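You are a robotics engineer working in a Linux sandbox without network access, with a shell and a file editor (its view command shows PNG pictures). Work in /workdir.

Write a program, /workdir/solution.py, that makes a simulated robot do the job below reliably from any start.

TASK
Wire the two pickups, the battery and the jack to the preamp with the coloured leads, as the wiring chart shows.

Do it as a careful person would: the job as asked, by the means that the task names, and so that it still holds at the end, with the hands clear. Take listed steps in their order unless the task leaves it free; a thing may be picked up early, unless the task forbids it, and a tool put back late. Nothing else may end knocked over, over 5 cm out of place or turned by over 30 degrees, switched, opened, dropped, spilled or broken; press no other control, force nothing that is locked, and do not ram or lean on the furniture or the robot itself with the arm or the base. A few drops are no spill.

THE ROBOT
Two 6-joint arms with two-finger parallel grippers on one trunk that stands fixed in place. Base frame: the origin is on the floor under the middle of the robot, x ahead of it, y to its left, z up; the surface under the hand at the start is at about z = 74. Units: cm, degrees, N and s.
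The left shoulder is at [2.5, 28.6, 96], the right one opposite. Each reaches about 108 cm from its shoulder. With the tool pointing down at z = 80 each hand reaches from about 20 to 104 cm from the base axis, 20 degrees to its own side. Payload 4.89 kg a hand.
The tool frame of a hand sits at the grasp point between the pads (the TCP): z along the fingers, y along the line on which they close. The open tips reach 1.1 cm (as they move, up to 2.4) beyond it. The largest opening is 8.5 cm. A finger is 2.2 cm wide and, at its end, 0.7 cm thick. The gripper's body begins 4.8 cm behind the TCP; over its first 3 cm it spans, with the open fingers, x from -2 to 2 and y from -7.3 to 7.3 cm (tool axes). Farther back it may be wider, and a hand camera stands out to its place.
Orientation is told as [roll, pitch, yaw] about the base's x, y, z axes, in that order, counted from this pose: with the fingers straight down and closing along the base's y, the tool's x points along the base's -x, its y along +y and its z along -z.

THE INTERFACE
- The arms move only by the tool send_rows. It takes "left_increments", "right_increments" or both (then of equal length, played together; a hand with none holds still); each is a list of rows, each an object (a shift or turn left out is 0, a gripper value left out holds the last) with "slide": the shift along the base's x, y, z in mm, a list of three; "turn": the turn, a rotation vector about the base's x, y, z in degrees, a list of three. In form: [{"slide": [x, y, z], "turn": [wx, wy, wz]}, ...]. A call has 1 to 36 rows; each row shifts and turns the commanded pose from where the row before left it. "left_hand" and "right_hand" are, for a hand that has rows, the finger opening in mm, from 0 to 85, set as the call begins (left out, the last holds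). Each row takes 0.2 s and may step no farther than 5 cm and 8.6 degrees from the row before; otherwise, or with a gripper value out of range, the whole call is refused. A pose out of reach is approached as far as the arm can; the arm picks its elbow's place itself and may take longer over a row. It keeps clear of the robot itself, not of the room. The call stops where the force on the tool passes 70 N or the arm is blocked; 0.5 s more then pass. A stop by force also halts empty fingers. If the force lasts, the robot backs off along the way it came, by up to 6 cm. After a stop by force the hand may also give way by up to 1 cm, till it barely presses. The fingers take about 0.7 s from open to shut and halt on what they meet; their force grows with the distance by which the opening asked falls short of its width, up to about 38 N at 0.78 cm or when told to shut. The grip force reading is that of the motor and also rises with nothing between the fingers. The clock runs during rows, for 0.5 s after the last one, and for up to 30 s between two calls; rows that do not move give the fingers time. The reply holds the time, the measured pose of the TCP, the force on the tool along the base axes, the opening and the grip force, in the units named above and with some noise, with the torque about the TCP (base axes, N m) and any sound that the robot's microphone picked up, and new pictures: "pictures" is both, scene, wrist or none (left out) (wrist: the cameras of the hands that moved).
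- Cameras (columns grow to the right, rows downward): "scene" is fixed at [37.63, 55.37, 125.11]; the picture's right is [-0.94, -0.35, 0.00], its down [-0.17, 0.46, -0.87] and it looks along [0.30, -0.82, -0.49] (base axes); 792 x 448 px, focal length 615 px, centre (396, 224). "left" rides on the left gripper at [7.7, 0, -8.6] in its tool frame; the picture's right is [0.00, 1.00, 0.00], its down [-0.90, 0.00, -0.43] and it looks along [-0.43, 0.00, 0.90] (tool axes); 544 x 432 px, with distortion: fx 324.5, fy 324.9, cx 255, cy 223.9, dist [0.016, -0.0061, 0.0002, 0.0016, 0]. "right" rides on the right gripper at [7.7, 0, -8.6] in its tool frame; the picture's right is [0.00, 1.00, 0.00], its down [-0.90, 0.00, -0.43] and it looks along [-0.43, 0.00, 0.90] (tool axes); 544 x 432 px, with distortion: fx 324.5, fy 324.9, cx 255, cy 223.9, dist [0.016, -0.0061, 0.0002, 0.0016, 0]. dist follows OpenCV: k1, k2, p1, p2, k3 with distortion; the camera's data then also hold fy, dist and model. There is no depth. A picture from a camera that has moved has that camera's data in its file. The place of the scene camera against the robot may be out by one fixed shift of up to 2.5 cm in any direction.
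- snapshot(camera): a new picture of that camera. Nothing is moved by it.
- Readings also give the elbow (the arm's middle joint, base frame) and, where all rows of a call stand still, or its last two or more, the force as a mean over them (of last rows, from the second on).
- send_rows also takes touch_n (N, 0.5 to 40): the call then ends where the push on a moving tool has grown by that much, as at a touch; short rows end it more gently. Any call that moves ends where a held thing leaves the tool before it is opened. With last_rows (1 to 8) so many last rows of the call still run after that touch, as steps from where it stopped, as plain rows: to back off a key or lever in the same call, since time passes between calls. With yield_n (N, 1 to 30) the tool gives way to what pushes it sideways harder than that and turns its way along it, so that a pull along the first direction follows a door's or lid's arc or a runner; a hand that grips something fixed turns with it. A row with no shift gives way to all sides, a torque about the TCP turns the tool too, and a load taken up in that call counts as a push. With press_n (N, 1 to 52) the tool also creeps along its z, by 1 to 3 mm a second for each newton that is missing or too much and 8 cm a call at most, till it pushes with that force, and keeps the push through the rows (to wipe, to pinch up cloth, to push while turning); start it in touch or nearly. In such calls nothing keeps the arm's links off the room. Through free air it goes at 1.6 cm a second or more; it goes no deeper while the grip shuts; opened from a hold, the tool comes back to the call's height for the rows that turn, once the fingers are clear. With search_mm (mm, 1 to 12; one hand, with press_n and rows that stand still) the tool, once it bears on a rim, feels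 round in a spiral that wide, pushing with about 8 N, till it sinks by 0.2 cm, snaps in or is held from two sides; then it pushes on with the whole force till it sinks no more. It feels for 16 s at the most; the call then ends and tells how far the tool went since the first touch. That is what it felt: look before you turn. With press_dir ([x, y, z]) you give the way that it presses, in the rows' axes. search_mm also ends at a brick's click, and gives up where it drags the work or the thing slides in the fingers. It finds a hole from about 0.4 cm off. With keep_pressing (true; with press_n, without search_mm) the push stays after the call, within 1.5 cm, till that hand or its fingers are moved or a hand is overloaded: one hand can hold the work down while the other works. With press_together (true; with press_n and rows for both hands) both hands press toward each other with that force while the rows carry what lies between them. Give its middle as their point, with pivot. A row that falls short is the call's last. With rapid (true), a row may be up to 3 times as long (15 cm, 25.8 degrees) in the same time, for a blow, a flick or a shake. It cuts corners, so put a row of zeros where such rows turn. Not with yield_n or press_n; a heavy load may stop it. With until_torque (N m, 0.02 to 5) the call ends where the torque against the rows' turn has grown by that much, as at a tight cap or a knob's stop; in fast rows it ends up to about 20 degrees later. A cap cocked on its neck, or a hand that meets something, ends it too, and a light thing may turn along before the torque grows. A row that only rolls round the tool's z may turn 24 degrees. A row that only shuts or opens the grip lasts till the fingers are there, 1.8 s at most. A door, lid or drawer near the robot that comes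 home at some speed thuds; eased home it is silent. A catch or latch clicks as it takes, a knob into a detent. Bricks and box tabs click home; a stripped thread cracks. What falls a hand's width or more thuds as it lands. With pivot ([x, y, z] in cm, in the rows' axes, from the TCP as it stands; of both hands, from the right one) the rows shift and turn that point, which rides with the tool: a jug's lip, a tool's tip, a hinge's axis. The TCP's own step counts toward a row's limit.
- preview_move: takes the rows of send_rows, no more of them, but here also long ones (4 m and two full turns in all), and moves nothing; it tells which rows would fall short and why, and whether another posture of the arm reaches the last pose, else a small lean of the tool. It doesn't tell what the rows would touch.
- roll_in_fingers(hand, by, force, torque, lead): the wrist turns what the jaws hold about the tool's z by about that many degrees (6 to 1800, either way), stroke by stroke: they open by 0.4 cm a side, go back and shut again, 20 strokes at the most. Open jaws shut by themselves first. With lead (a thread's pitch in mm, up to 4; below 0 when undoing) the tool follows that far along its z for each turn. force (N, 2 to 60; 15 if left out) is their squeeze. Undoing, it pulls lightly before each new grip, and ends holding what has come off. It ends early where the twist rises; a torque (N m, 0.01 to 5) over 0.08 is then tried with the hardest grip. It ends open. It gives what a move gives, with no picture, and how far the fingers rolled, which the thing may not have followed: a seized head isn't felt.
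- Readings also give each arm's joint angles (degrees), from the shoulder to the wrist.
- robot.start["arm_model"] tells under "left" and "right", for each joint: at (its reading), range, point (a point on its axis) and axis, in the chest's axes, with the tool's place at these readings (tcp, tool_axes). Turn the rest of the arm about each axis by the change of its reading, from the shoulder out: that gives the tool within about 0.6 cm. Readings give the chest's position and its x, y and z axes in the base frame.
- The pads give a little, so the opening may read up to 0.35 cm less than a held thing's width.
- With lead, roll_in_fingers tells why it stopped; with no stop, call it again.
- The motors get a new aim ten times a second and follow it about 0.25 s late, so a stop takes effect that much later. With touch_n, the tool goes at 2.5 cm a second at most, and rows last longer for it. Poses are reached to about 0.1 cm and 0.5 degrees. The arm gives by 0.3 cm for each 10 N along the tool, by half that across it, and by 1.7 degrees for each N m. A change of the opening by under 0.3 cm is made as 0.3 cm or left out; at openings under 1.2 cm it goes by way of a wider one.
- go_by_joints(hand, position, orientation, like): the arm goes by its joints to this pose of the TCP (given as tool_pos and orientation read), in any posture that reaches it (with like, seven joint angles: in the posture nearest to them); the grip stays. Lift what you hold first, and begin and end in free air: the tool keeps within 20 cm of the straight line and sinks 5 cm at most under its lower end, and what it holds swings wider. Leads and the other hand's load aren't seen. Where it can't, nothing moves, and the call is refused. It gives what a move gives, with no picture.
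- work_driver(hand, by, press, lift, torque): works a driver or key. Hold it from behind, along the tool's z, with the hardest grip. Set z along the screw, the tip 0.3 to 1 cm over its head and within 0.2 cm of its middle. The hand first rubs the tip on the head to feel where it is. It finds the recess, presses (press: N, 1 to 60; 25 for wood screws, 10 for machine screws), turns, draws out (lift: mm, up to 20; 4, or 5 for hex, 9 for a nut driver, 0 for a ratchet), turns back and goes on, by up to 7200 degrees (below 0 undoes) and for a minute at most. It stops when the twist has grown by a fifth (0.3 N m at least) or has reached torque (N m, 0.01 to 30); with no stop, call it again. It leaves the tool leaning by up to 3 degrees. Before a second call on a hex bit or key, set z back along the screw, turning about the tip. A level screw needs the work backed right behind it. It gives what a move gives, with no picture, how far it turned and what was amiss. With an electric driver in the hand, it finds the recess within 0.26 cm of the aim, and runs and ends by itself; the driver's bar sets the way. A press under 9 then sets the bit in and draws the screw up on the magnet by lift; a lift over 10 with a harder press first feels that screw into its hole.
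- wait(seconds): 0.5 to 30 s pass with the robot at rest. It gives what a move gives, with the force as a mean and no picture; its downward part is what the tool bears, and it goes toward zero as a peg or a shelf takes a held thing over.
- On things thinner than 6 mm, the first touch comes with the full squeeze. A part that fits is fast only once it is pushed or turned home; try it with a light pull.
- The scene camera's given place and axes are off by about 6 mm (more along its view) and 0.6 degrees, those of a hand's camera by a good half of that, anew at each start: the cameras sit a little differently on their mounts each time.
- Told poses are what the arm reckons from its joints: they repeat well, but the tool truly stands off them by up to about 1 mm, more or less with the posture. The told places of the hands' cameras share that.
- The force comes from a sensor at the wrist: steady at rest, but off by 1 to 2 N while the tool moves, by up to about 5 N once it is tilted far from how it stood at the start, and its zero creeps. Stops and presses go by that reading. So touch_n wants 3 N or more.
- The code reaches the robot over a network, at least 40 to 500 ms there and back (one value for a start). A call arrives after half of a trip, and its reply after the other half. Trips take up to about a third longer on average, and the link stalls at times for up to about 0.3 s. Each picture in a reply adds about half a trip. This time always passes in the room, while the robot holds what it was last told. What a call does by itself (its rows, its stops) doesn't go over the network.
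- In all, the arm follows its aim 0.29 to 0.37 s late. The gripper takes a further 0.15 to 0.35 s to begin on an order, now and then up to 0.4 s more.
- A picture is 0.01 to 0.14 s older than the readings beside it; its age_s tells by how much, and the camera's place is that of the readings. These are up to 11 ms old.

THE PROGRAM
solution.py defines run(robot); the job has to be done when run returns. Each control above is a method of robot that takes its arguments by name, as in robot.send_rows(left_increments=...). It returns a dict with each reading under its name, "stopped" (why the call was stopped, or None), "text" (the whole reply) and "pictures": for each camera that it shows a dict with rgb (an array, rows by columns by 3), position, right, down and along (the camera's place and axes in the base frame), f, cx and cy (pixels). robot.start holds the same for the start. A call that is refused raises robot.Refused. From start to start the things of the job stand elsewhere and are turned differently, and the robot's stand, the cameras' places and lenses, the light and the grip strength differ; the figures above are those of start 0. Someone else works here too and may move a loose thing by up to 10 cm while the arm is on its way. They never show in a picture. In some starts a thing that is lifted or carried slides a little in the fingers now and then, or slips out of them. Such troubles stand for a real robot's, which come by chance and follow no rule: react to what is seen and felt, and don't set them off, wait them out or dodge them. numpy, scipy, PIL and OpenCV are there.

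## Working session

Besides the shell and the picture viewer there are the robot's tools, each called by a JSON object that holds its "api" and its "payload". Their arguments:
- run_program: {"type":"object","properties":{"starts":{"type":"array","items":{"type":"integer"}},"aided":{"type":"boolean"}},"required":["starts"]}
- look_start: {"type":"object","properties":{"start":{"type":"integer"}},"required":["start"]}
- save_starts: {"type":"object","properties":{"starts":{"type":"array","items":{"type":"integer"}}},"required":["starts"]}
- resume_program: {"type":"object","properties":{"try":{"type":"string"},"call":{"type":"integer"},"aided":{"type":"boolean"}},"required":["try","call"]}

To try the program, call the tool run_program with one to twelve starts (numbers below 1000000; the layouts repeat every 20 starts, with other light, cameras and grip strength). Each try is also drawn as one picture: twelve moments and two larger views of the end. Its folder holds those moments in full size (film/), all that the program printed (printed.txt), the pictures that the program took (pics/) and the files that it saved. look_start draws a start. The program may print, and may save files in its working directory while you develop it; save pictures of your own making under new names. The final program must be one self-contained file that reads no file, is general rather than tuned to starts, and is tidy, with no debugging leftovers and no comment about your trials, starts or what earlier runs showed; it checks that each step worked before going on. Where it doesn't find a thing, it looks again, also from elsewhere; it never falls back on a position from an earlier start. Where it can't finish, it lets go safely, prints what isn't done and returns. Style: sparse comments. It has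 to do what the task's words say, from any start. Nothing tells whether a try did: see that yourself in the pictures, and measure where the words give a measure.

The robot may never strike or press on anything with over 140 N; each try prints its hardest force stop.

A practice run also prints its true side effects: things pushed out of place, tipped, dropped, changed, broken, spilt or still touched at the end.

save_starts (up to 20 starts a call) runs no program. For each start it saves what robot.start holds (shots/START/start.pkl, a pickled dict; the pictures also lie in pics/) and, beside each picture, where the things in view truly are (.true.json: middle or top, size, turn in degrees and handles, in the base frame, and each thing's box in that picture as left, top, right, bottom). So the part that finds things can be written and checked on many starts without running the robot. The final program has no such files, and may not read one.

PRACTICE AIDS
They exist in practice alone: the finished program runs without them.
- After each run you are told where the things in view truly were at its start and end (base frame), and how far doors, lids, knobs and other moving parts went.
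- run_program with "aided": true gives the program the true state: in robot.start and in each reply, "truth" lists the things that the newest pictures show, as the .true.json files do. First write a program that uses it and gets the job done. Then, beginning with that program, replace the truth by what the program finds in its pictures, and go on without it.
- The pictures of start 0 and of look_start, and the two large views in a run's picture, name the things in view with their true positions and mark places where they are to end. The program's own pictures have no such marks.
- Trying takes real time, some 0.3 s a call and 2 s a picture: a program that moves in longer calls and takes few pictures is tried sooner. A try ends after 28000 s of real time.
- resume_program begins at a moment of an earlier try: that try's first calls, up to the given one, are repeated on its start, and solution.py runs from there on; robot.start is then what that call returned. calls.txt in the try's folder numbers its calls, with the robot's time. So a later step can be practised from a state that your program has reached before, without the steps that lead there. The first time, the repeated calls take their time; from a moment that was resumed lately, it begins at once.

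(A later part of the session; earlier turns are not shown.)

View /workdir/runs/010_start4/film.png

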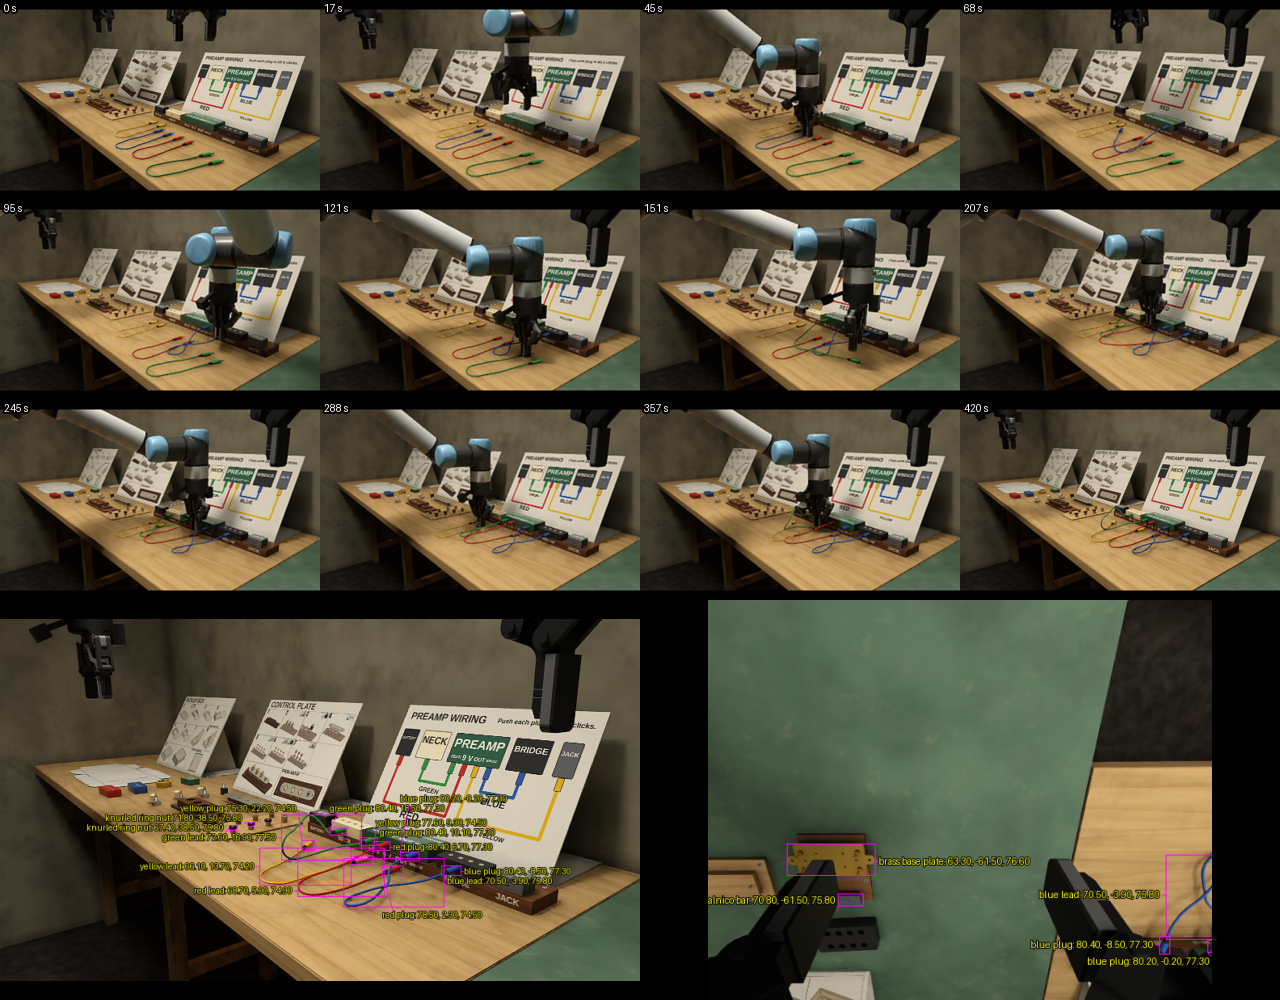

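```bash
cd /workdir && ls && ls -d runs/* | tail -20 && cat src/a_head.py src/b_see.py
```

```text
__pycache__
build.sh
dev
pics
runs
shots
solution.py
src
start0
tmp
runs/002_start0
runs/003_start0
runs/004_start0
runs/005_start0
runs/006_start0
runs/007_start0
runs/007_start1
runs/007_start2
runs/007_start3
runs/007_start4
runs/007_start5
runs/007_start6
runs/007_start7
runs/007_start8
runs/007_start9
runs/010_start10
runs/010_start3
runs/010_start4
runs/010_start9
"""Wires the pickups, the battery and the jack to the preamp. Lengths in cm, angles in degrees."""
from dataclasses import dataclass
from functools import cached_property

import cv2
import numpy as np
from scipy.optimize import least_squares
from scipy.spatial.transform import Rotation

# The wiring chart: the two sockets of each lead.
WIRING = {
    "red": ("battery", "preamp 9 V"),
    "green": ("neck pickup", "preamp NECK"),
    "blue": ("bridge pickup", "preamp BRIDGE"),
    "yellow": ("jack", "preamp OUT"),
}

# Board frame: on the table under the middle of the preamp's face, x into the sockets, y to the left.
# For each socket: its y, and how its hole and its rim stand out from the face round it.
SOCKETS = {
    "jack": (-22.2, -0.6, 0.6),
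    "bridge pickup": (-13.5, -0.2, 1.0),
    "preamp BRIDGE": (-5.1, -0.4, 1.0),
    "preamp OUT": (-1.7, -0.4, 1.0),
    "preamp 9 V": (1.7, -0.4, 1.0),
    "preamp NECK": (5.1, -0.4, 1.0),
    "neck pickup": (13.5, -1.0, -0.2),
    "battery": (22.5, -0.2, 1.0),
}
SOCKET_HEIGHT = 3.27
HOLE_RADIUS, RIM_RADIUS = 0.185, 0.245

# Patches of the board: x range, y range, height, and log colour against the bench (red/green, blue/green, green).
BOARD_PATCHES = [
    ((0.3, 5.7), (-7.1, 7.1), 4.7, (-0.8, 0.25, -0.5)),
    ((0.3, 3.4), (9.4, 17.6), 4.3, (-0.15, 0.25, 0.3)),
    ((0.3, 3.4), (-17.6, -9.4), 4.3, (-0.2, 0.45, -1.1)),
    ((0.3, 2.9), (20.2, 24.8), 4.6, (-0.2, 0.5, -1.1)),
    ((0.3, 2.9), (-24.2, -20.2), 4.6, (-0.25, 0.5, -0.5)),
    ((-0.2, -0.2), (-25.5, 25.5), 0.4, (0.35, 0.0, -1.1)),
    ((-0.2, -0.2), (-25.5, 25.5), 1.9, (0.35, 0.0, -1.1)),
    ((-3.0, -0.6), (-25.5, 25.5), 0.0, (0.0, 0.0, 0.0)),
]

# Log colour of each lead against the bench: red/green and blue/green.
HUES = {"red": (0.8, 0.22), "green": (-0.88, -0.18), "blue": (-0.62, 0.86), "yellow": (-0.1, -0.6)}

# Along a plug, from its middle toward the pin.
BOOT_END, BODY_BACK, BODY_FRONT, PIN_TIP = -2.5, -1.5, 1.1, 2.5
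BODY_RADIUS, BOOT_RADIUS, CORD_RADIUS = 0.5, 0.36, 0.18

UP = np.array([0.0, 0.0, 1.0])


def heading(yaw):
    return Rotation.from_euler("z", yaw, degrees=True).as_matrix()


def wrap(angle):
    return (angle + 180) % 360 - 180


def grid(*axes):
    return np.stack(np.meshgrid(*axes, indexing="ij"), -1)


def lattice(*axes):
    return grid(*axes).reshape(-1, len(axes))


def span(low, high, step):
    return np.linspace(low, high, int(round((high - low) / step)) + 1)


def placed(points, poses):
    """Points of a thing's own frame in the base frame, for each pose (x, y, z, yaw)."""
    poses = np.asarray(poses, float)[..., None, :]
    cos, sin = np.cos(np.radians(poses[..., 3])), np.sin(np.radians(poses[..., 3]))
    x, y, z = np.atleast_2d(points).T
    return poses[..., :3] + np.stack([cos * x - sin * y, sin * x + cos * y, z + 0 * cos], -1)


def climb(score, pose, steps, rounds):
    """The pose near the given one with the best score, by ever finer grids."""
    offsets = lattice(*[np.arange(-2, 3) * step if step else [0.0] for step in steps])
    for level in range(rounds):
        poses = pose + offsets / 2 ** level
        scores = score(poses)
        pose = poses[scores.argmax()]
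    return pose, scores.max()


class Camera:
    """What has been learnt about a hand's camera."""

    def __init__(self):
        self.mount = np.zeros(6)
        self.bench = np.array([200.0, 160.0, 103.0])
        self.level = 0.0


class View:
    """One picture of a hand's camera."""

    def __init__(self, picture, camera, opening=8.5):
        self.picture, self.camera, self.opening = picture, camera, opening
        self.rgb = picture["rgb"].astype(np.float32)
        self.told_axes = Rotation.from_matrix(np.column_stack([picture[k] for k in ("right", "down", "along")]))

    def pose(self, mount=None):
        mount = self.camera.mount if mount is None else mount
        axes = self.told_axes * Rotation.from_rotvec(mount[3:], degrees=True)
        return self.picture["position"] + self.told_axes.apply(mount[:3]), axes.as_matrix()

    def project(self, points, mount=None):
        origin, axes = self.pose(mount)
        local = (np.asarray(points) - origin) @ axes
        x, y = np.moveaxis(np.clip(local[..., :2] / np.maximum(local[..., 2:], 0.1), -1.5, 1.5), -1, 0)
        lens = self.picture
        k1, k2, p1, p2, k3 = lens.get("dist", np.zeros(5))
        r2 = x * x + y * y
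        radial = 1 + r2 * (k1 + r2 * (k2 + r2 * k3))
        u = x * radial + 2 * p1 * x * y + p2 * (r2 + 2 * x * x)
        v = y * radial + 2 * p2 * x * y + p1 * (r2 + 2 * y * y)
        return np.stack([lens["f"] * u + lens["cx"], lens.get("fy", lens["f"]) * v + lens["cy"]], -1)

    def sample(self, layer, points):
        pixels = self.project(points).astype(np.float32)
        flat = np.resize(pixels, (pixels.size // 2000 + 1, 1000, 2))
        values = cv2.remap(layer, flat, None, cv2.INTER_LINEAR).reshape(-1, *layer.shape[2:])
        return values[:pixels.size // 2].reshape(*pixels.shape[:-1], *layer.shape[2:])

    @cached_property
    def clear(self):
        """1 where the fingers don't hide the room."""
        mask = np.ones(self.rgb.shape[:2], np.float32)
        lens, half = self.picture, self.opening / 2
        tip = 2.5 - 1.3 * (self.opening / 8.5) ** 3
        for side in (-1, 1):
            corners = np.array([(x, side * y, z) for x in (-1.4, 1.4) for y, z in
                                ((half - 0.3, tip), (half + 1.3, tip), (half - 0.3, -3.0), (half + 5.0, -3.0))])
            local = (corners - [7.7, 0, -8.6]) @ np.array([[0, 1, 0], [-0.902, 0, -0.431], [-0.431, 0, 0.902]]).T
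            pixels = local[:, :2] / local[:, 2:] * lens["f"] + [lens["cx"], lens["cy"]]
            cv2.fillConvexPoly(mask, cv2.convexHull(pixels.astype(np.int32)), 0.0)
        return mask

    @cached_property
    def tint(self):
        """Log colour against the bench: red/green, blue/green and green."""
        floor = 0.05 * self.camera.bench[1]
        log = np.log((cv2.GaussianBlur(self.rgb, (0, 0), 0.6) + floor) / (self.camera.bench + floor))
        red, green, blue = np.moveaxis(log, -1, 0)
        return np.stack([red - green, blue - green, green], -1).astype(np.float32)

    @cached_property
    def surround(self):
        small = cv2.resize(self.picture["rgb"], None, fx=0.25, fy=0.25, interpolation=cv2.INTER_AREA)
        return cv2.resize(cv2.medianBlur(small, 17), self.rgb.shape[1::-1]).astype(np.float32) + 1

    @cached_property
    def dark(self):
        return np.clip((0.8 - self.rgb.max(-1) / self.surround.max(-1)) / 0.5, 0, 1)

    @cached_property
    def hues(self):
        """For each lead, how much of each pixel shows its colour."""
        layers = {}
        for colour, hue in HUES.items():
            hue = np.array(hue, np.float32)
            along = self.tint[..., :2] @ hue / (hue @ hue)
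            across = np.abs(self.tint[..., :2] @ np.array([hue[1], -hue[0]])) / (hue @ hue)
            layers[colour] = np.clip((along - 0.15) / 0.6, 0, 1) * np.clip(2 - 4 * across / np.maximum(along, 0.5), 0, 1)
        lit = self.rgb[..., :2].sum(-1) / self.surround[..., :2].sum(-1)
        layers["yellow"] *= np.clip((lit - 0.6) / 0.3, 0, 1)
        return layers


class Board:
    """The board's pose, fitted together with the cameras' mounts to all sightings of its sockets."""

    def __init__(self, pose):
        self.pose = np.array(pose, float)
        self.guess = self.pose.copy()
        self.sightings = []

    @property
    def table(self):
        return self.pose[2]

    @property
    def yaw(self):
        return self.pose[3]

    def to_base(self, point):
        return self.pose[:3] + np.asarray(point, float) @ heading(self.yaw).T

    def to_board(self, point):
        return (point - self.pose[:3]) @ heading(self.yaw)

    def socket(self, name):
        return self.to_base([0, SOCKETS[name][0], SOCKET_HEIGHT])

    def rim_match(self, view, name, reach, step=0.025):
        """How well the picture fits the socket at each shift (y, z) over its face."""
        origin, _ = view.pose()
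        centre = self.socket(name)
        _, hole, rim = SOCKETS[name]
        near, wide = span(-0.375, 0.375, step), span(-0.375 - reach, 0.375 + reach, step)
        radius = np.linalg.norm(grid(near, near), axis=-1)
        pattern = np.select([radius < HOLE_RADIUS, radius < RIM_RADIUS], [hole, rim]).astype(np.float32)
        patch = view.sample(view.rgb, centre + grid([0.0], wide, wide)[0] @ heading(self.yaw).T) @ np.float32([1, 0.2, 0.5])
        pixel = np.linalg.norm(centre - origin) / view.picture["f"] / step
        patterns = [cv2.GaussianBlur(pattern, (0, 0), blur * pixel) for blur in (0.7, 1.3)]
        return np.max([cv2.matchTemplate(patch, p, cv2.TM_CCOEFF_NORMED) for p in patterns], 0)

    def shows(self, view, name):
        centre = self.socket(name)
        sight = centre - view.pose()[0]
        face_on = sight @ heading(self.yaw)[:, 0] / np.linalg.norm(sight)
        return face_on > 0.45 and view.sample(view.clear, centre + lattice([0], [-0.5, 0.5], [-0.5, 0.5])).min() > 0.99

    def find_socket(self, view, name, reach, shift=(0, 0)):
        """Where on its face the picture shows the socket, within reach of the given shift."""
        wide = reach + np.abs(shift).max()
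        match = self.rim_match(view, name, wide)
        shifts = grid(*[np.linspace(-wide, wide, len(match))] * 2)
        allowed = np.linalg.norm(shifts - shift, axis=-1) < reach - 0.03
        i, j = np.unravel_index(np.where(allowed, match, -1).argmax(), match.shape)
        near = match[i - 1:i + 2, j - 1:j + 2]
        if match[i, j] < max(0.6, near.max()):
            return None
        fine = np.array([(a - c) / (2 * (a - 2 * b + c) - 1e-9) for a, b, c in (near[:, 1], near[1])])
        return self.socket(name) + heading(self.yaw) @ [0, *(shifts[i, j] + fine * 2 * wide / (len(match) - 1))]

    def sight(self, view, reach):
        """Takes in the sockets that the picture shows, and tells how many."""
        names = [name for name in SOCKETS if self.shows(view, name)]
        if len(names) < 2:
            return 0
        total = sum(self.rim_match(view, name, reach).clip(0.2, 1) for name in names)
        shift = (np.array(np.unravel_index(total.argmax(), total.shape)) / (len(total) - 1) * 2 - 1) * reach
        found = {name: self.find_socket(view, name, 0.3, shift) for name in names}
        pixels = {name: view.project(point) for name, point in found.items() if point is not None}
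        if len(pixels) < 2:
            return 0
        self.sightings.append((view, pixels))
        self.fit()
        return len(pixels)

    def fit(self):
        cameras = list({id(view.camera): view.camera for view, _ in self.sightings}.values())

        def errors(values):
            pose, mounts = values[:4], values[4:].reshape(-1, 6)
            parts = [(pose - self.guess) / [2, 2, 0.3, 3], mounts.ravel() / 0.3]
            for view, pixels in self.sightings:
                points = placed([[0, SOCKETS[name][0], SOCKET_HEIGHT] for name in pixels], pose)
                parts.append((view.project(points, mounts[cameras.index(view.camera)]) - list(pixels.values())).ravel() / 0.6)
            return np.concatenate(parts)

        values = least_squares(errors, np.concatenate([self.pose] + [c.mount for c in cameras]), loss="soft_l1", f_scale=2).x
        self.pose = values[:4]
        for camera, mount in zip(cameras, values[4:].reshape(-1, 6)):
            camera.mount = mount


def find_board(view, table):
    """Rough pose of the board, and the share of the colours' variation that it explains."""
    points, tints = [], []
    for xs, ys, height, tint in BOARD_PATCHES:
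        patch = lattice(span(*xs, 1.2), span(*ys, 1.5), [height])
        points.append(patch)
        tints.append(np.tile(tint, (len(patch), 1)))
    points, tints = np.vstack(points), np.vstack(tints).astype(np.float32)
    layer = np.dstack([cv2.GaussianBlur(view.tint, (0, 0), 1.5), view.clear])

    def score(poses):
        seen = view.sample(layer, placed(points, poses))
        misfit = ((seen[..., :3] - tints) ** 2 @ np.float32([4, 4, 1])).clip(0, 1)
        return (seen[..., 3] * (1 - misfit) + (1 - seen[..., 3]) * 0.35).mean(-1)

    poses = lattice(span(55, 100, 1.0), span(-30, 30, 2.0), [table], span(-20, 20, 4.0))
    best = poses[np.concatenate([score(part) for part in np.array_split(poses, 20)]).argmax()]
    return climb(score, best, (0.5, 1.0, 0, 2.0), 4)


@dataclass
class Plug:
    colour: str
    pose: np.ndarray
    score: float

    def at(self, along, aside=0.0):
        return placed([along, aside, 0], self.pose)[0]


def plug_score(view, colour, poses):
    """How well a level plug at each pose fits the picture: about 1 at best."""
    def mean(layer, along, aside, height):
        return view.sample(layer, placed(lattice(along, aside, [height]), poses)).mean(-1)

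    hue = view.hues[colour]
    body = mean(hue, span(BODY_BACK + 0.1, BODY_FRONT - 0.1, 0.2), [-0.33, 0, 0.33], 0.3)
    boot = mean(view.dark * (1 - hue), span(BOOT_END + 0.15, BODY_BACK - 0.1, 0.15), [-0.13, 0.13], 0.25)
    cord = mean(hue, span(BOOT_END - 0.6, BOOT_END - 0.2, 0.2), [0], 0.0)
    flanks = mean(hue, span(BODY_BACK, BODY_FRONT, 0.65), [-0.75, 0.75], 0.0)
    ahead = mean(hue, span(BODY_FRONT + 0.1, BODY_FRONT + 0.9, 0.2), [-0.15, 0.15], 0.4)
    return np.sqrt(body * (0.1 + 0.75 * boot + 0.15 * cord)) * body - 0.3 * flanks - 0.3 * ahead


def find_plugs(view, colour, places):
    """The plugs of that colour that lie at some of the places, the clearest first."""
    disc = lattice([-0.3, 0, 0.3], [-0.3, 0, 0.3], [0.3])
    places = places[view.sample(view.hues[colour] * view.clear, places[:, None] + disc).mean(-1) > 0.55]
    plugs = []
    if len(places):
        yaws = span(-180, 165, 15)
        poses = np.column_stack([np.repeat(places, len(yaws), 0), np.tile(yaws, len(places))])
        scores = np.concatenate([plug_score(view, colour, part) for part in np.array_split(poses, len(poses) // 5000 + 1)])
        while scores.max() > 0.2 and len(plugs) < 4:
            pose, score = climb(lambda p: plug_score(view, colour, p), poses[scores.argmax()], (0.15, 0.15, 0, 5), 3)
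            scores[np.linalg.norm(poses[:, :3] - poses[scores.argmax(), :3], axis=1) < 0.9] = 0
            if score > 0.35 and all(np.linalg.norm(pose[:3] - p.pose[:3]) > 0.9 for p in plugs):
                plugs.append(Plug(colour, pose, score))
    return sorted(plugs, key=lambda plug: -plug.score)
```

```bash
cd /workdir && cat src/c_arm.py src/d_job.py dev/hook.py build.sh dev/mont.py dev/t_see.py; nproc; free -g
```

```text
def tool_axes(pose):
    """A hand's pose is x, y, z, yaw, and the tilt of its fingers forward."""
    return Rotation.from_euler("yz", [180 - pose[4], pose[3]], degrees=True)


class Arm:
    def __init__(self, robot, name):
        self.robot, self.name = robot, name
        self.side = 1 if name == "left" else -1
        self.camera = Camera()
        self.reply = robot.start
        self.base = np.array(robot.start["chest position"]) + robot.start["arm_model"][name]["point"][0]
        self.aim, self.aim_axes = self.position, self.axes
        self.aim_weight = 1
        self.yaw = self.reading("orientation")[2]
        self.opening = self.width

    def reading(self, key):
        return np.array(self.reply[f"{self.name}_{key}"], float)

    @property
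    def position(self):
        return self.reading("tool_pos")

    @property
    def axes(self):
        return Rotation.from_euler("xyz", self.reading("orientation"), degrees=True) * tool_axes(np.zeros(5))

    @property
    def force(self):
        return self.reading("mean force" if f"{self.name}_mean force" in self.reply else "ft_force")

    @property
    def width(self):
        return float(self.reading("gripper_width"))

    @property
    def pose(self):
        """The commanded pose."""
        _, pitch, yaw = (self.aim_axes * tool_axes(np.zeros(5)).inv()).as_euler("xyz", degrees=True)
        return np.array([*self.aim, self.yaw + wrap(yaw - self.yaw), -pitch])

    def shifted(self, shift):
        return self.pose + [*shift, 0, 0]

    def margin(self, pose):
        """How far the arm is from full stretch at that pose; below 0 if it or the wrist can't get there."""
        fingers = tool_axes(pose).apply(UP)
        wrist = pose[:3] - 24.2 * fingers - self.base
        bearing = np.degrees(np.arctan2(wrist[1], wrist[0]) + self.side * np.arcsin(13.4 / max(np.hypot(*wrist[:2]), 14)))
        across = heading(bearing)[:, 1]
        forward = np.cross(fingers, across)
        stretch = np.linalg.norm(wrist + 13.4 * self.side * across - 10.0 * forward / np.linalg.norm(forward))
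        return min(80.7 - stretch, stretch - 25, 170 - abs(pose[3] - bearing))

    def move(self, *poses, speed=20.0, opening=None, rest=0, picture=False, **options):
        """Goes through the poses in straight lines, and tells whether it got to the last one."""
        path, last = [], self.pose
        for pose in poses:
            rows = max(np.linalg.norm((pose - last)[:3]) / (0.2 * speed), np.linalg.norm((pose - last)[3:]) / 7.5, 1)
            path.extend(np.linspace(last, pose, int(np.ceil(rows)) + 1)[1:])
            last = pose
        path.extend([last] * max(rest, 2 * picture))
        if opening is not None:
            self.opening = opening
            options[f"{self.name}_hand"] = 10 * opening
        while path:
            part, path = path[:36], path[36:]
            if picture and not path:
                options["pictures"] = "wrist"
            if not self.play(part, options):
                return False
        return True

    def play(self, path, options):
        rows, place, axes = [], self.aim, self.aim_axes
        for pose in path:
            turn = (tool_axes(pose) * axes.inv()).as_rotvec(degrees=True)
            rows.append({"slide": (10 * (pose[:3] - place)).round(4).tolist(), "turn": turn.round(4).tolist()})
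            place, axes = pose[:3], tool_axes(pose)
        self.reply = self.robot.send_rows(**{f"{self.name}_increments": rows}, **options)
        arrived = not self.reply["stopped"] and "out of reach" not in self.reply["text"]
        if arrived:
            self.yaw = path[-1][3]
        else:
            self.yaw = min(path, key=lambda pose: np.linalg.norm(pose[:3] - self.position) +
                           10 * (tool_axes(pose).inv() * self.axes).magnitude())[3]
        # The commanded pose isn't told: it is taken from the readings after a stop, then averaged while unloaded.
        self.aim_weight = min(self.aim_weight + 1, 8) if arrived else 1
        gain = 1 / self.aim_weight if not arrived or np.linalg.norm(self.force) < 3 else 0
        self.aim = place + gain * (self.position - place)
        self.aim_axes = Rotation.from_rotvec(gain * (self.axes * axes.inv()).as_rotvec()) * axes
        return arrived

    def grip(self, opening, **options):
        return self.move(opening=opening, rest=4, **options)

    def view(self):
        """The picture of the last call, or a new one if that is missing or badly exposed."""
        picture = (self.reply.get("pictures") or {}).get(self.name)
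        for _ in range(6):
            if picture is not None:
                level = np.percentile(picture["rgb"][::4, ::4, 1], 90)
                if level > 0.4 * self.camera.bench[1]:
                    break
            picture = self.robot.snapshot(camera=self.name)["pictures"][self.name]
        return View(picture, self.camera, self.width)

    def look(self, *poses, **options):
        self.move(*poses, picture=True, **options)
        return self.view()


FINGER_REACH = 2.41     # from the TCP to the tips of nearly shut fingers
GRIP_AT = -0.4          # along the plug
TRAVEL = 12.0           # height of the TCP over the table between places


class Job:
    def __init__(self, robot):
        self.robot = robot
        self.arms = [Arm(robot, "left"), Arm(robot, "right")]
        self.board = None
        self.seated = set()
        self.active = None

    def pose(self, x, y, z, yaw=0.0, tilt=0.0):
        return np.array([*self.board.to_base([x, y, z]), self.board.yaw + yaw, tilt])

    def park(self, arm):
        if arm.pose[2] < 84:
            arm.move(arm.shifted([0, 0, 86 - arm.pose[2]]))
        arm.move(np.array([45, 45 * arm.side, 104, 0, 0]), opening=8.5)

    def use(self, arm):
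        if self.active is not arm:
            self.park(self.arms[arm is self.arms[0]])
            self.active = arm

    def survey(self):
        for arm in self.arms[::-1]:
            self.use(arm)
            view = arm.look(np.array([62, 6 * arm.side, 104, 0, 10]))
            bench = lattice(span(56, 68, 1), span(-12, 25, 1), [74])
            arm.camera.bench = np.median(view.sample(view.rgb, bench), 0)
            if self.board is None:
                pose, score = find_board(View(view.picture, arm.camera), 74)
                self.board = Board(pose)
                note("board", pose, score)
            y = 4 * arm.side
            for k, pose in enumerate([(-9, y, 13, 0, 30), (-3.5, y, 7.5, 35, 12), (-3.5, y, 7.5, -35, 12), (-3, y, 7, 0, 28), (-5, y, 6.5, 0, 0)]):
                pose = self.pose(*pose)
                if arm.margin(pose) > 0:
                    count = self.board.sight(arm.look(pose), 1.6 if k == 0 else 1.0)
                    note("calib", arm.name, count, self.board.pose, arm.camera.mount)

    def overview(self, arm, y):
        self.use(arm)
        pose = self.pose(-13, y, 32)
        return arm.look(pose, opening=8.5)

    def loose(self, view, colour):
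        places = self.board.to_base(lattice(span(-38, -1.2, 0.3), span(-42, 42, 0.3), [0.5]))
        plugs = find_plugs(view, colour, places)
        def fixed(plug):
            x, y, _ = self.board.to_board(plug.pose[:3])
            return x > -2.2
        return [p for p in plugs if not fixed(p) and p.score > 0.42]

    def grasp_pose(self, plug, arm, height=0.0):
        pose = np.array([*plug.at(GRIP_AT)[:2], self.board.table + FINGER_REACH + 0.1 + height, 0, 0])
        poses = [pose + [0, 0, 0, wrap(plug.pose[3]) + turn, 0] for turn in (0, -360, 360)]
        return max(poses, key=arm.margin)

    def socket_pose(self, name, gap):
        return self.pose(GRIP_AT - PIN_TIP - gap, SOCKETS[name][0], SOCKET_HEIGHT + FINGER_REACH + 0.1 - BODY_RADIUS)

    def pick(self, arm, plug):
        self.use(arm)
        for attempt in range(2):
            view = arm.look(self.grasp_pose(plug, arm, 7 - 3 * attempt), opening=8.5 if attempt == 0 else 5)
            near = plug.pose[:3] + lattice(span(-2.4, 2.4, 0.3), span(-2.4, 2.4, 0.3), [0])
            plugs = find_plugs(view, plug.colour, near)
            if not plugs:
                return False
            plug = min(plugs, key=lambda p: np.linalg.norm(p.pose[:3] - plug.pose[:3]))
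            note("plug", plug.colour, plug.pose, plug.score)
        arm.move(self.grasp_pose(plug, arm, 1.5), opening=1.8, rest=2)
        ok = arm.move(self.grasp_pose(plug, arm), touch_n=4, picture=True)
        arm.grip(0, picture=True)
        note("gripped", ok, arm.width)
        if abs(arm.width - 1) > 0.15:
            arm.grip(1.8)
            arm.move(arm.shifted([0, 0, 7]))
            return False
        return arm.move(arm.shifted([0, 0, 3]), speed=5, picture=True)

    def put_down(self, arm, x, y):
        self.carry(arm, self.pose(x, y, 8))
        arm.move(self.pose(x, y, FINGER_REACH + 0.15), touch_n=4)
        arm.grip(1.8)
        arm.move(arm.shifted([0, 0, 8]), picture=True)

    def carry(self, arm, goal):
        start = arm.pose
        high = self.board.table + 10
        a = start + 0.2 * (goal - start)
        b = start + 0.85 * (goal - start)
        a[2] = b[2] = high
        a[3], b[3] = start[3], goal[3]
        ok = arm.move(a, b, goal, touch_n=7, picture=True)
        note("carried", ok, arm.width, arm.force)
        return ok

    def insert(self, arm, name):
        self.carry(arm, self.socket_pose(name, 1.2))
        view = arm.view()
        found = self.board.find_socket(view, name, 0.4)
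        shift = np.zeros(3) if found is None else found - self.board.socket(name)
        note("socket", name, found is not None, shift)
        if arm.width < 0.8:
            return False
        shift = np.r_[shift * 0.7, 0, 0]
        arm.move(self.socket_pose(name, 0.4) + shift, rest=2)
        ok = arm.move(self.socket_pose(name, -2.8) + shift, speed=1.0, touch_n=26, picture=True)
        depth = self.board.to_board(arm.position)[0] + PIN_TIP - GRIP_AT
        snap = "snap" in arm.reply["text"]
        note("pushed", ok, depth, snap, arm.force)
        if not snap:
            arm.move(rest=10, press_n=28, search_mm=4, press_dir=heading(self.board.yaw)[:, 0].tolist(), picture=True)
            snap = "snap" in arm.reply["text"]
            note("searched", snap, self.board.to_board(arm.position)[0] + PIN_TIP - GRIP_AT)
        if not snap:
            arm.move(self.socket_pose(name, 2))
            self.put_down(arm, -10, SOCKETS[name][0])
            return False
        arm.move(np.r_[arm.position, arm.pose[3:]], rest=2)
        arm.grip(1.8)
        arm.move(arm.shifted([0, 0, 6]), picture=True)
        return True

    def run(self):
        self.survey()
        for colour in ("blue", "green", "red", "yellow"):
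            for attempt in range(6):
                names = [n for n in WIRING[colour] if n not in self.seated]
                if not names:
                    break
                plugs = self.loose(self.overview(self.active, 0), colour)
                for y in (18, -18):
                    if not plugs:
                        plugs = self.loose(self.overview(self.arms[y < 0], y), colour)
                note("loose", colour, [(p.pose - self.board.pose).round(1).tolist() + [round(float(p.score), 2)] for p in plugs])
                if not plugs:
                    break
                name = names[-1]
                plug = min(plugs[:2], key=lambda p: np.linalg.norm(p.pose[:3] - self.board.socket(name)))
                arm = max(self.arms, key=lambda a: min(a.margin(self.grasp_pose(plug, a)), a.margin(self.socket_pose(name, -2.5)), 3 + (a is self.active)))
                direct = arm.margin(self.grasp_pose(plug, arm)) > 0 and arm.margin(self.socket_pose(name, -2.5)) > 0
                if not direct:
                    arm = max(self.arms, key=lambda a: a.margin(self.grasp_pose(plug, a)))
                note("plan", name, arm.name, direct)
                if not self.pick(arm, plug):
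                    continue
                if not direct:
                    self.put_down(arm, -14, SOCKETS[name][0] / 3)
                elif self.insert(arm, name):
                    self.seated.add(name)
        self.overview(self.active, 0)
        self.park(self.active)
        print("seated", len(self.seated))


def run(robot):
    Job(robot).run()


import pickle as _pickle, traceback as _tb
_state = {"robot": None}
def note(*items):
    r = _state["robot"]
    def f(x):
        if isinstance(x, np.ndarray): return str(np.round(x.astype(float), 2).tolist()).replace(", ", ",")
        if isinstance(x, (float, np.floating)): return f"{x:.2f}"
        return str(x).replace(", ", ",")
    print(f"[{len(r.log)} p{r.pics} {r.clock:.0f}s]", *map(f, items))
class _Spy:
    def __init__(s, robot):
        s.robot, s.log, s.clock, s.pics = robot, [], 0, 0
        s.start, s.Refused = robot.start, robot.Refused
    def __getattr__(s, name):
        def call(**k):
            r = getattr(s.robot, name)(**k)
            c = dict(r); c["pictures"] = {n: {a: b for a, b in p.items() if a != "rgb"} for n, p in (r.get("pictures") or {}).items()}
            s.pics += len(c["pictures"])
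            s.log.append((name, k, c)); s.clock = r.get("clock", s.clock)
            odd = [l for l in r["text"].split("\n") if l.startswith("heard") or "out of reach" in l]
            if r.get("stopped") and "changed by as much" not in r["stopped"]: odd.append(r["stopped"][:150])
            if odd: note("   *", *odd)
            return r
        return call
_run = run
def run(robot):
    spy = _state["robot"] = _Spy(robot)
    try: _run(spy)
    except Exception: print(_tb.format_exc())
    finally: _pickle.dump(spy.log, open("log.pkl", "wb"))
#!/bin/bash
cd /workdir; cat src/[a-z]_*.py dev/hook.py > solution.py; python3 -m py_compile solution.py && wc -l solution.py
import sys, cv2, numpy as np
out,cols,scale=sys.argv[1],int(sys.argv[2]),float(sys.argv[3])
ims=[]
for f in sys.argv[4:]:
    i=cv2.imread(f); i=cv2.resize(i,None,fx=scale,fy=scale,interpolation=cv2.INTER_CUBIC if scale>1 else cv2.INTER_AREA)
    cv2.putText(i,f.split('/')[-1][:-4],(4,14),0,0.5,(255,0,255),1); ims.append(i)
H=max(i.shape[0] for i in ims);W=max(i.shape[1] for i in ims)
ims=[np.pad(i,((0,H-i.shape[0]),(0,W-i.shape[1]),(0,0))) for i in ims]
while len(ims)%cols: ims.append(np.zeros_like(ims[0]))
cv2.imwrite(out,np.vstack([np.hstack(ims[k:k+cols]) for k in range(0,len(ims),cols)]))
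import sys, json, pickle, time
exec(open('src/a_head.py').read()+open('src/b_see.py').read())
BX={0:(62.4,-10),1:(57.4,0),2:(62.4,10),3:(67.4,5),4:(67.4,5),5:(67.4,-5),6:(62.4,0),7:(62.4,10),8:(67.4,0),9:(57.4,5),10:(72.4,0),11:(62.4,-5),12:(67.4,-10),13:(67.4,5),14:(67.4,-5),15:(62.4,-5),16:(57.4,5),17:(62.4,-5),18:(62.4,10),19:(62.4,0)}
def truth_board(s): return np.array([BX[s%20][0]+14.12,BX[s%20][1],74,0])
def mk(p,s):
    c=Camera();v=View(p,c);b=Board(truth_board(s))
    W=b.to_base(lattice(span(-25,-2,1),span(-25,25,1),[0]));m=v.sample(v.clear,W)>.99
    c.bench=np.median(v.sample(v.rgb,W[m]),0);return v,b
if __name__=='__main__':
    good=[];bad=[];t0=time.time()
    for s in range(60):
        st=pickle.load(open(f'shots/{s}/start.pkl','rb'))
        for h in ('left','right'):
            v,b=mk(st['pictures'][h],s)
            T=[t for t in json.load(open(f'shots/{s}/pics/000_{h}.true.json'))['things'] if 'plug' in t['name']]
            places=b.to_base(lattice(span(-38,-1.5,.3),span(-40,36,.3),[.5]))
            for c in HUES:
                P=find_plugs(v,c,places)
                for t in T:
                    if not t['name'].startswith(c): continue
                    d=[np.linalg.norm(p.pose[:2]-t['centre'][:2]) for p in P]
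                    vis=v.sample(v.clear,np.array(t['centre'])+lattice([-2.5,2.5],[-1,1],[0])).min()>.99
                    if d and min(d)<1.3:
                        p=P.pop(int(np.argmin(d)));e=wrap(p.pose[3]-t['yaw']-90)
                        if vis: good.append((p.score,min(d),abs(e) if abs(t['yaw'])>20 and t['yaw']<0 else 0,s,h,c))
                    elif vis: print('miss',s,h,c,t['centre'])
                for p in P: bad.append((round(p.score,2),s,h,c,(p.pose-b.pose).round(1)))
    print(time.time()-t0,len(good));
    for k in range(3): print(np.percentile([g[k] for g in good],[0,1,5,50,95,99,100]).round(2))
    print([(round(float(g[0]),2),*g[3:]) for g in sorted(good)[:10]]);print([(round(float(g[2])),*g[3:]) for g in sorted(good,key=lambda g:-g[2])[:6]])
    print(len(bad));[print(b) for b in sorted(bad,key=lambda b:-b[0])[:12]]
2
               total        used        free      shared  buff/cache   available
Mem:               3           0           3           0           0           3
Swap:              0           0           0
```

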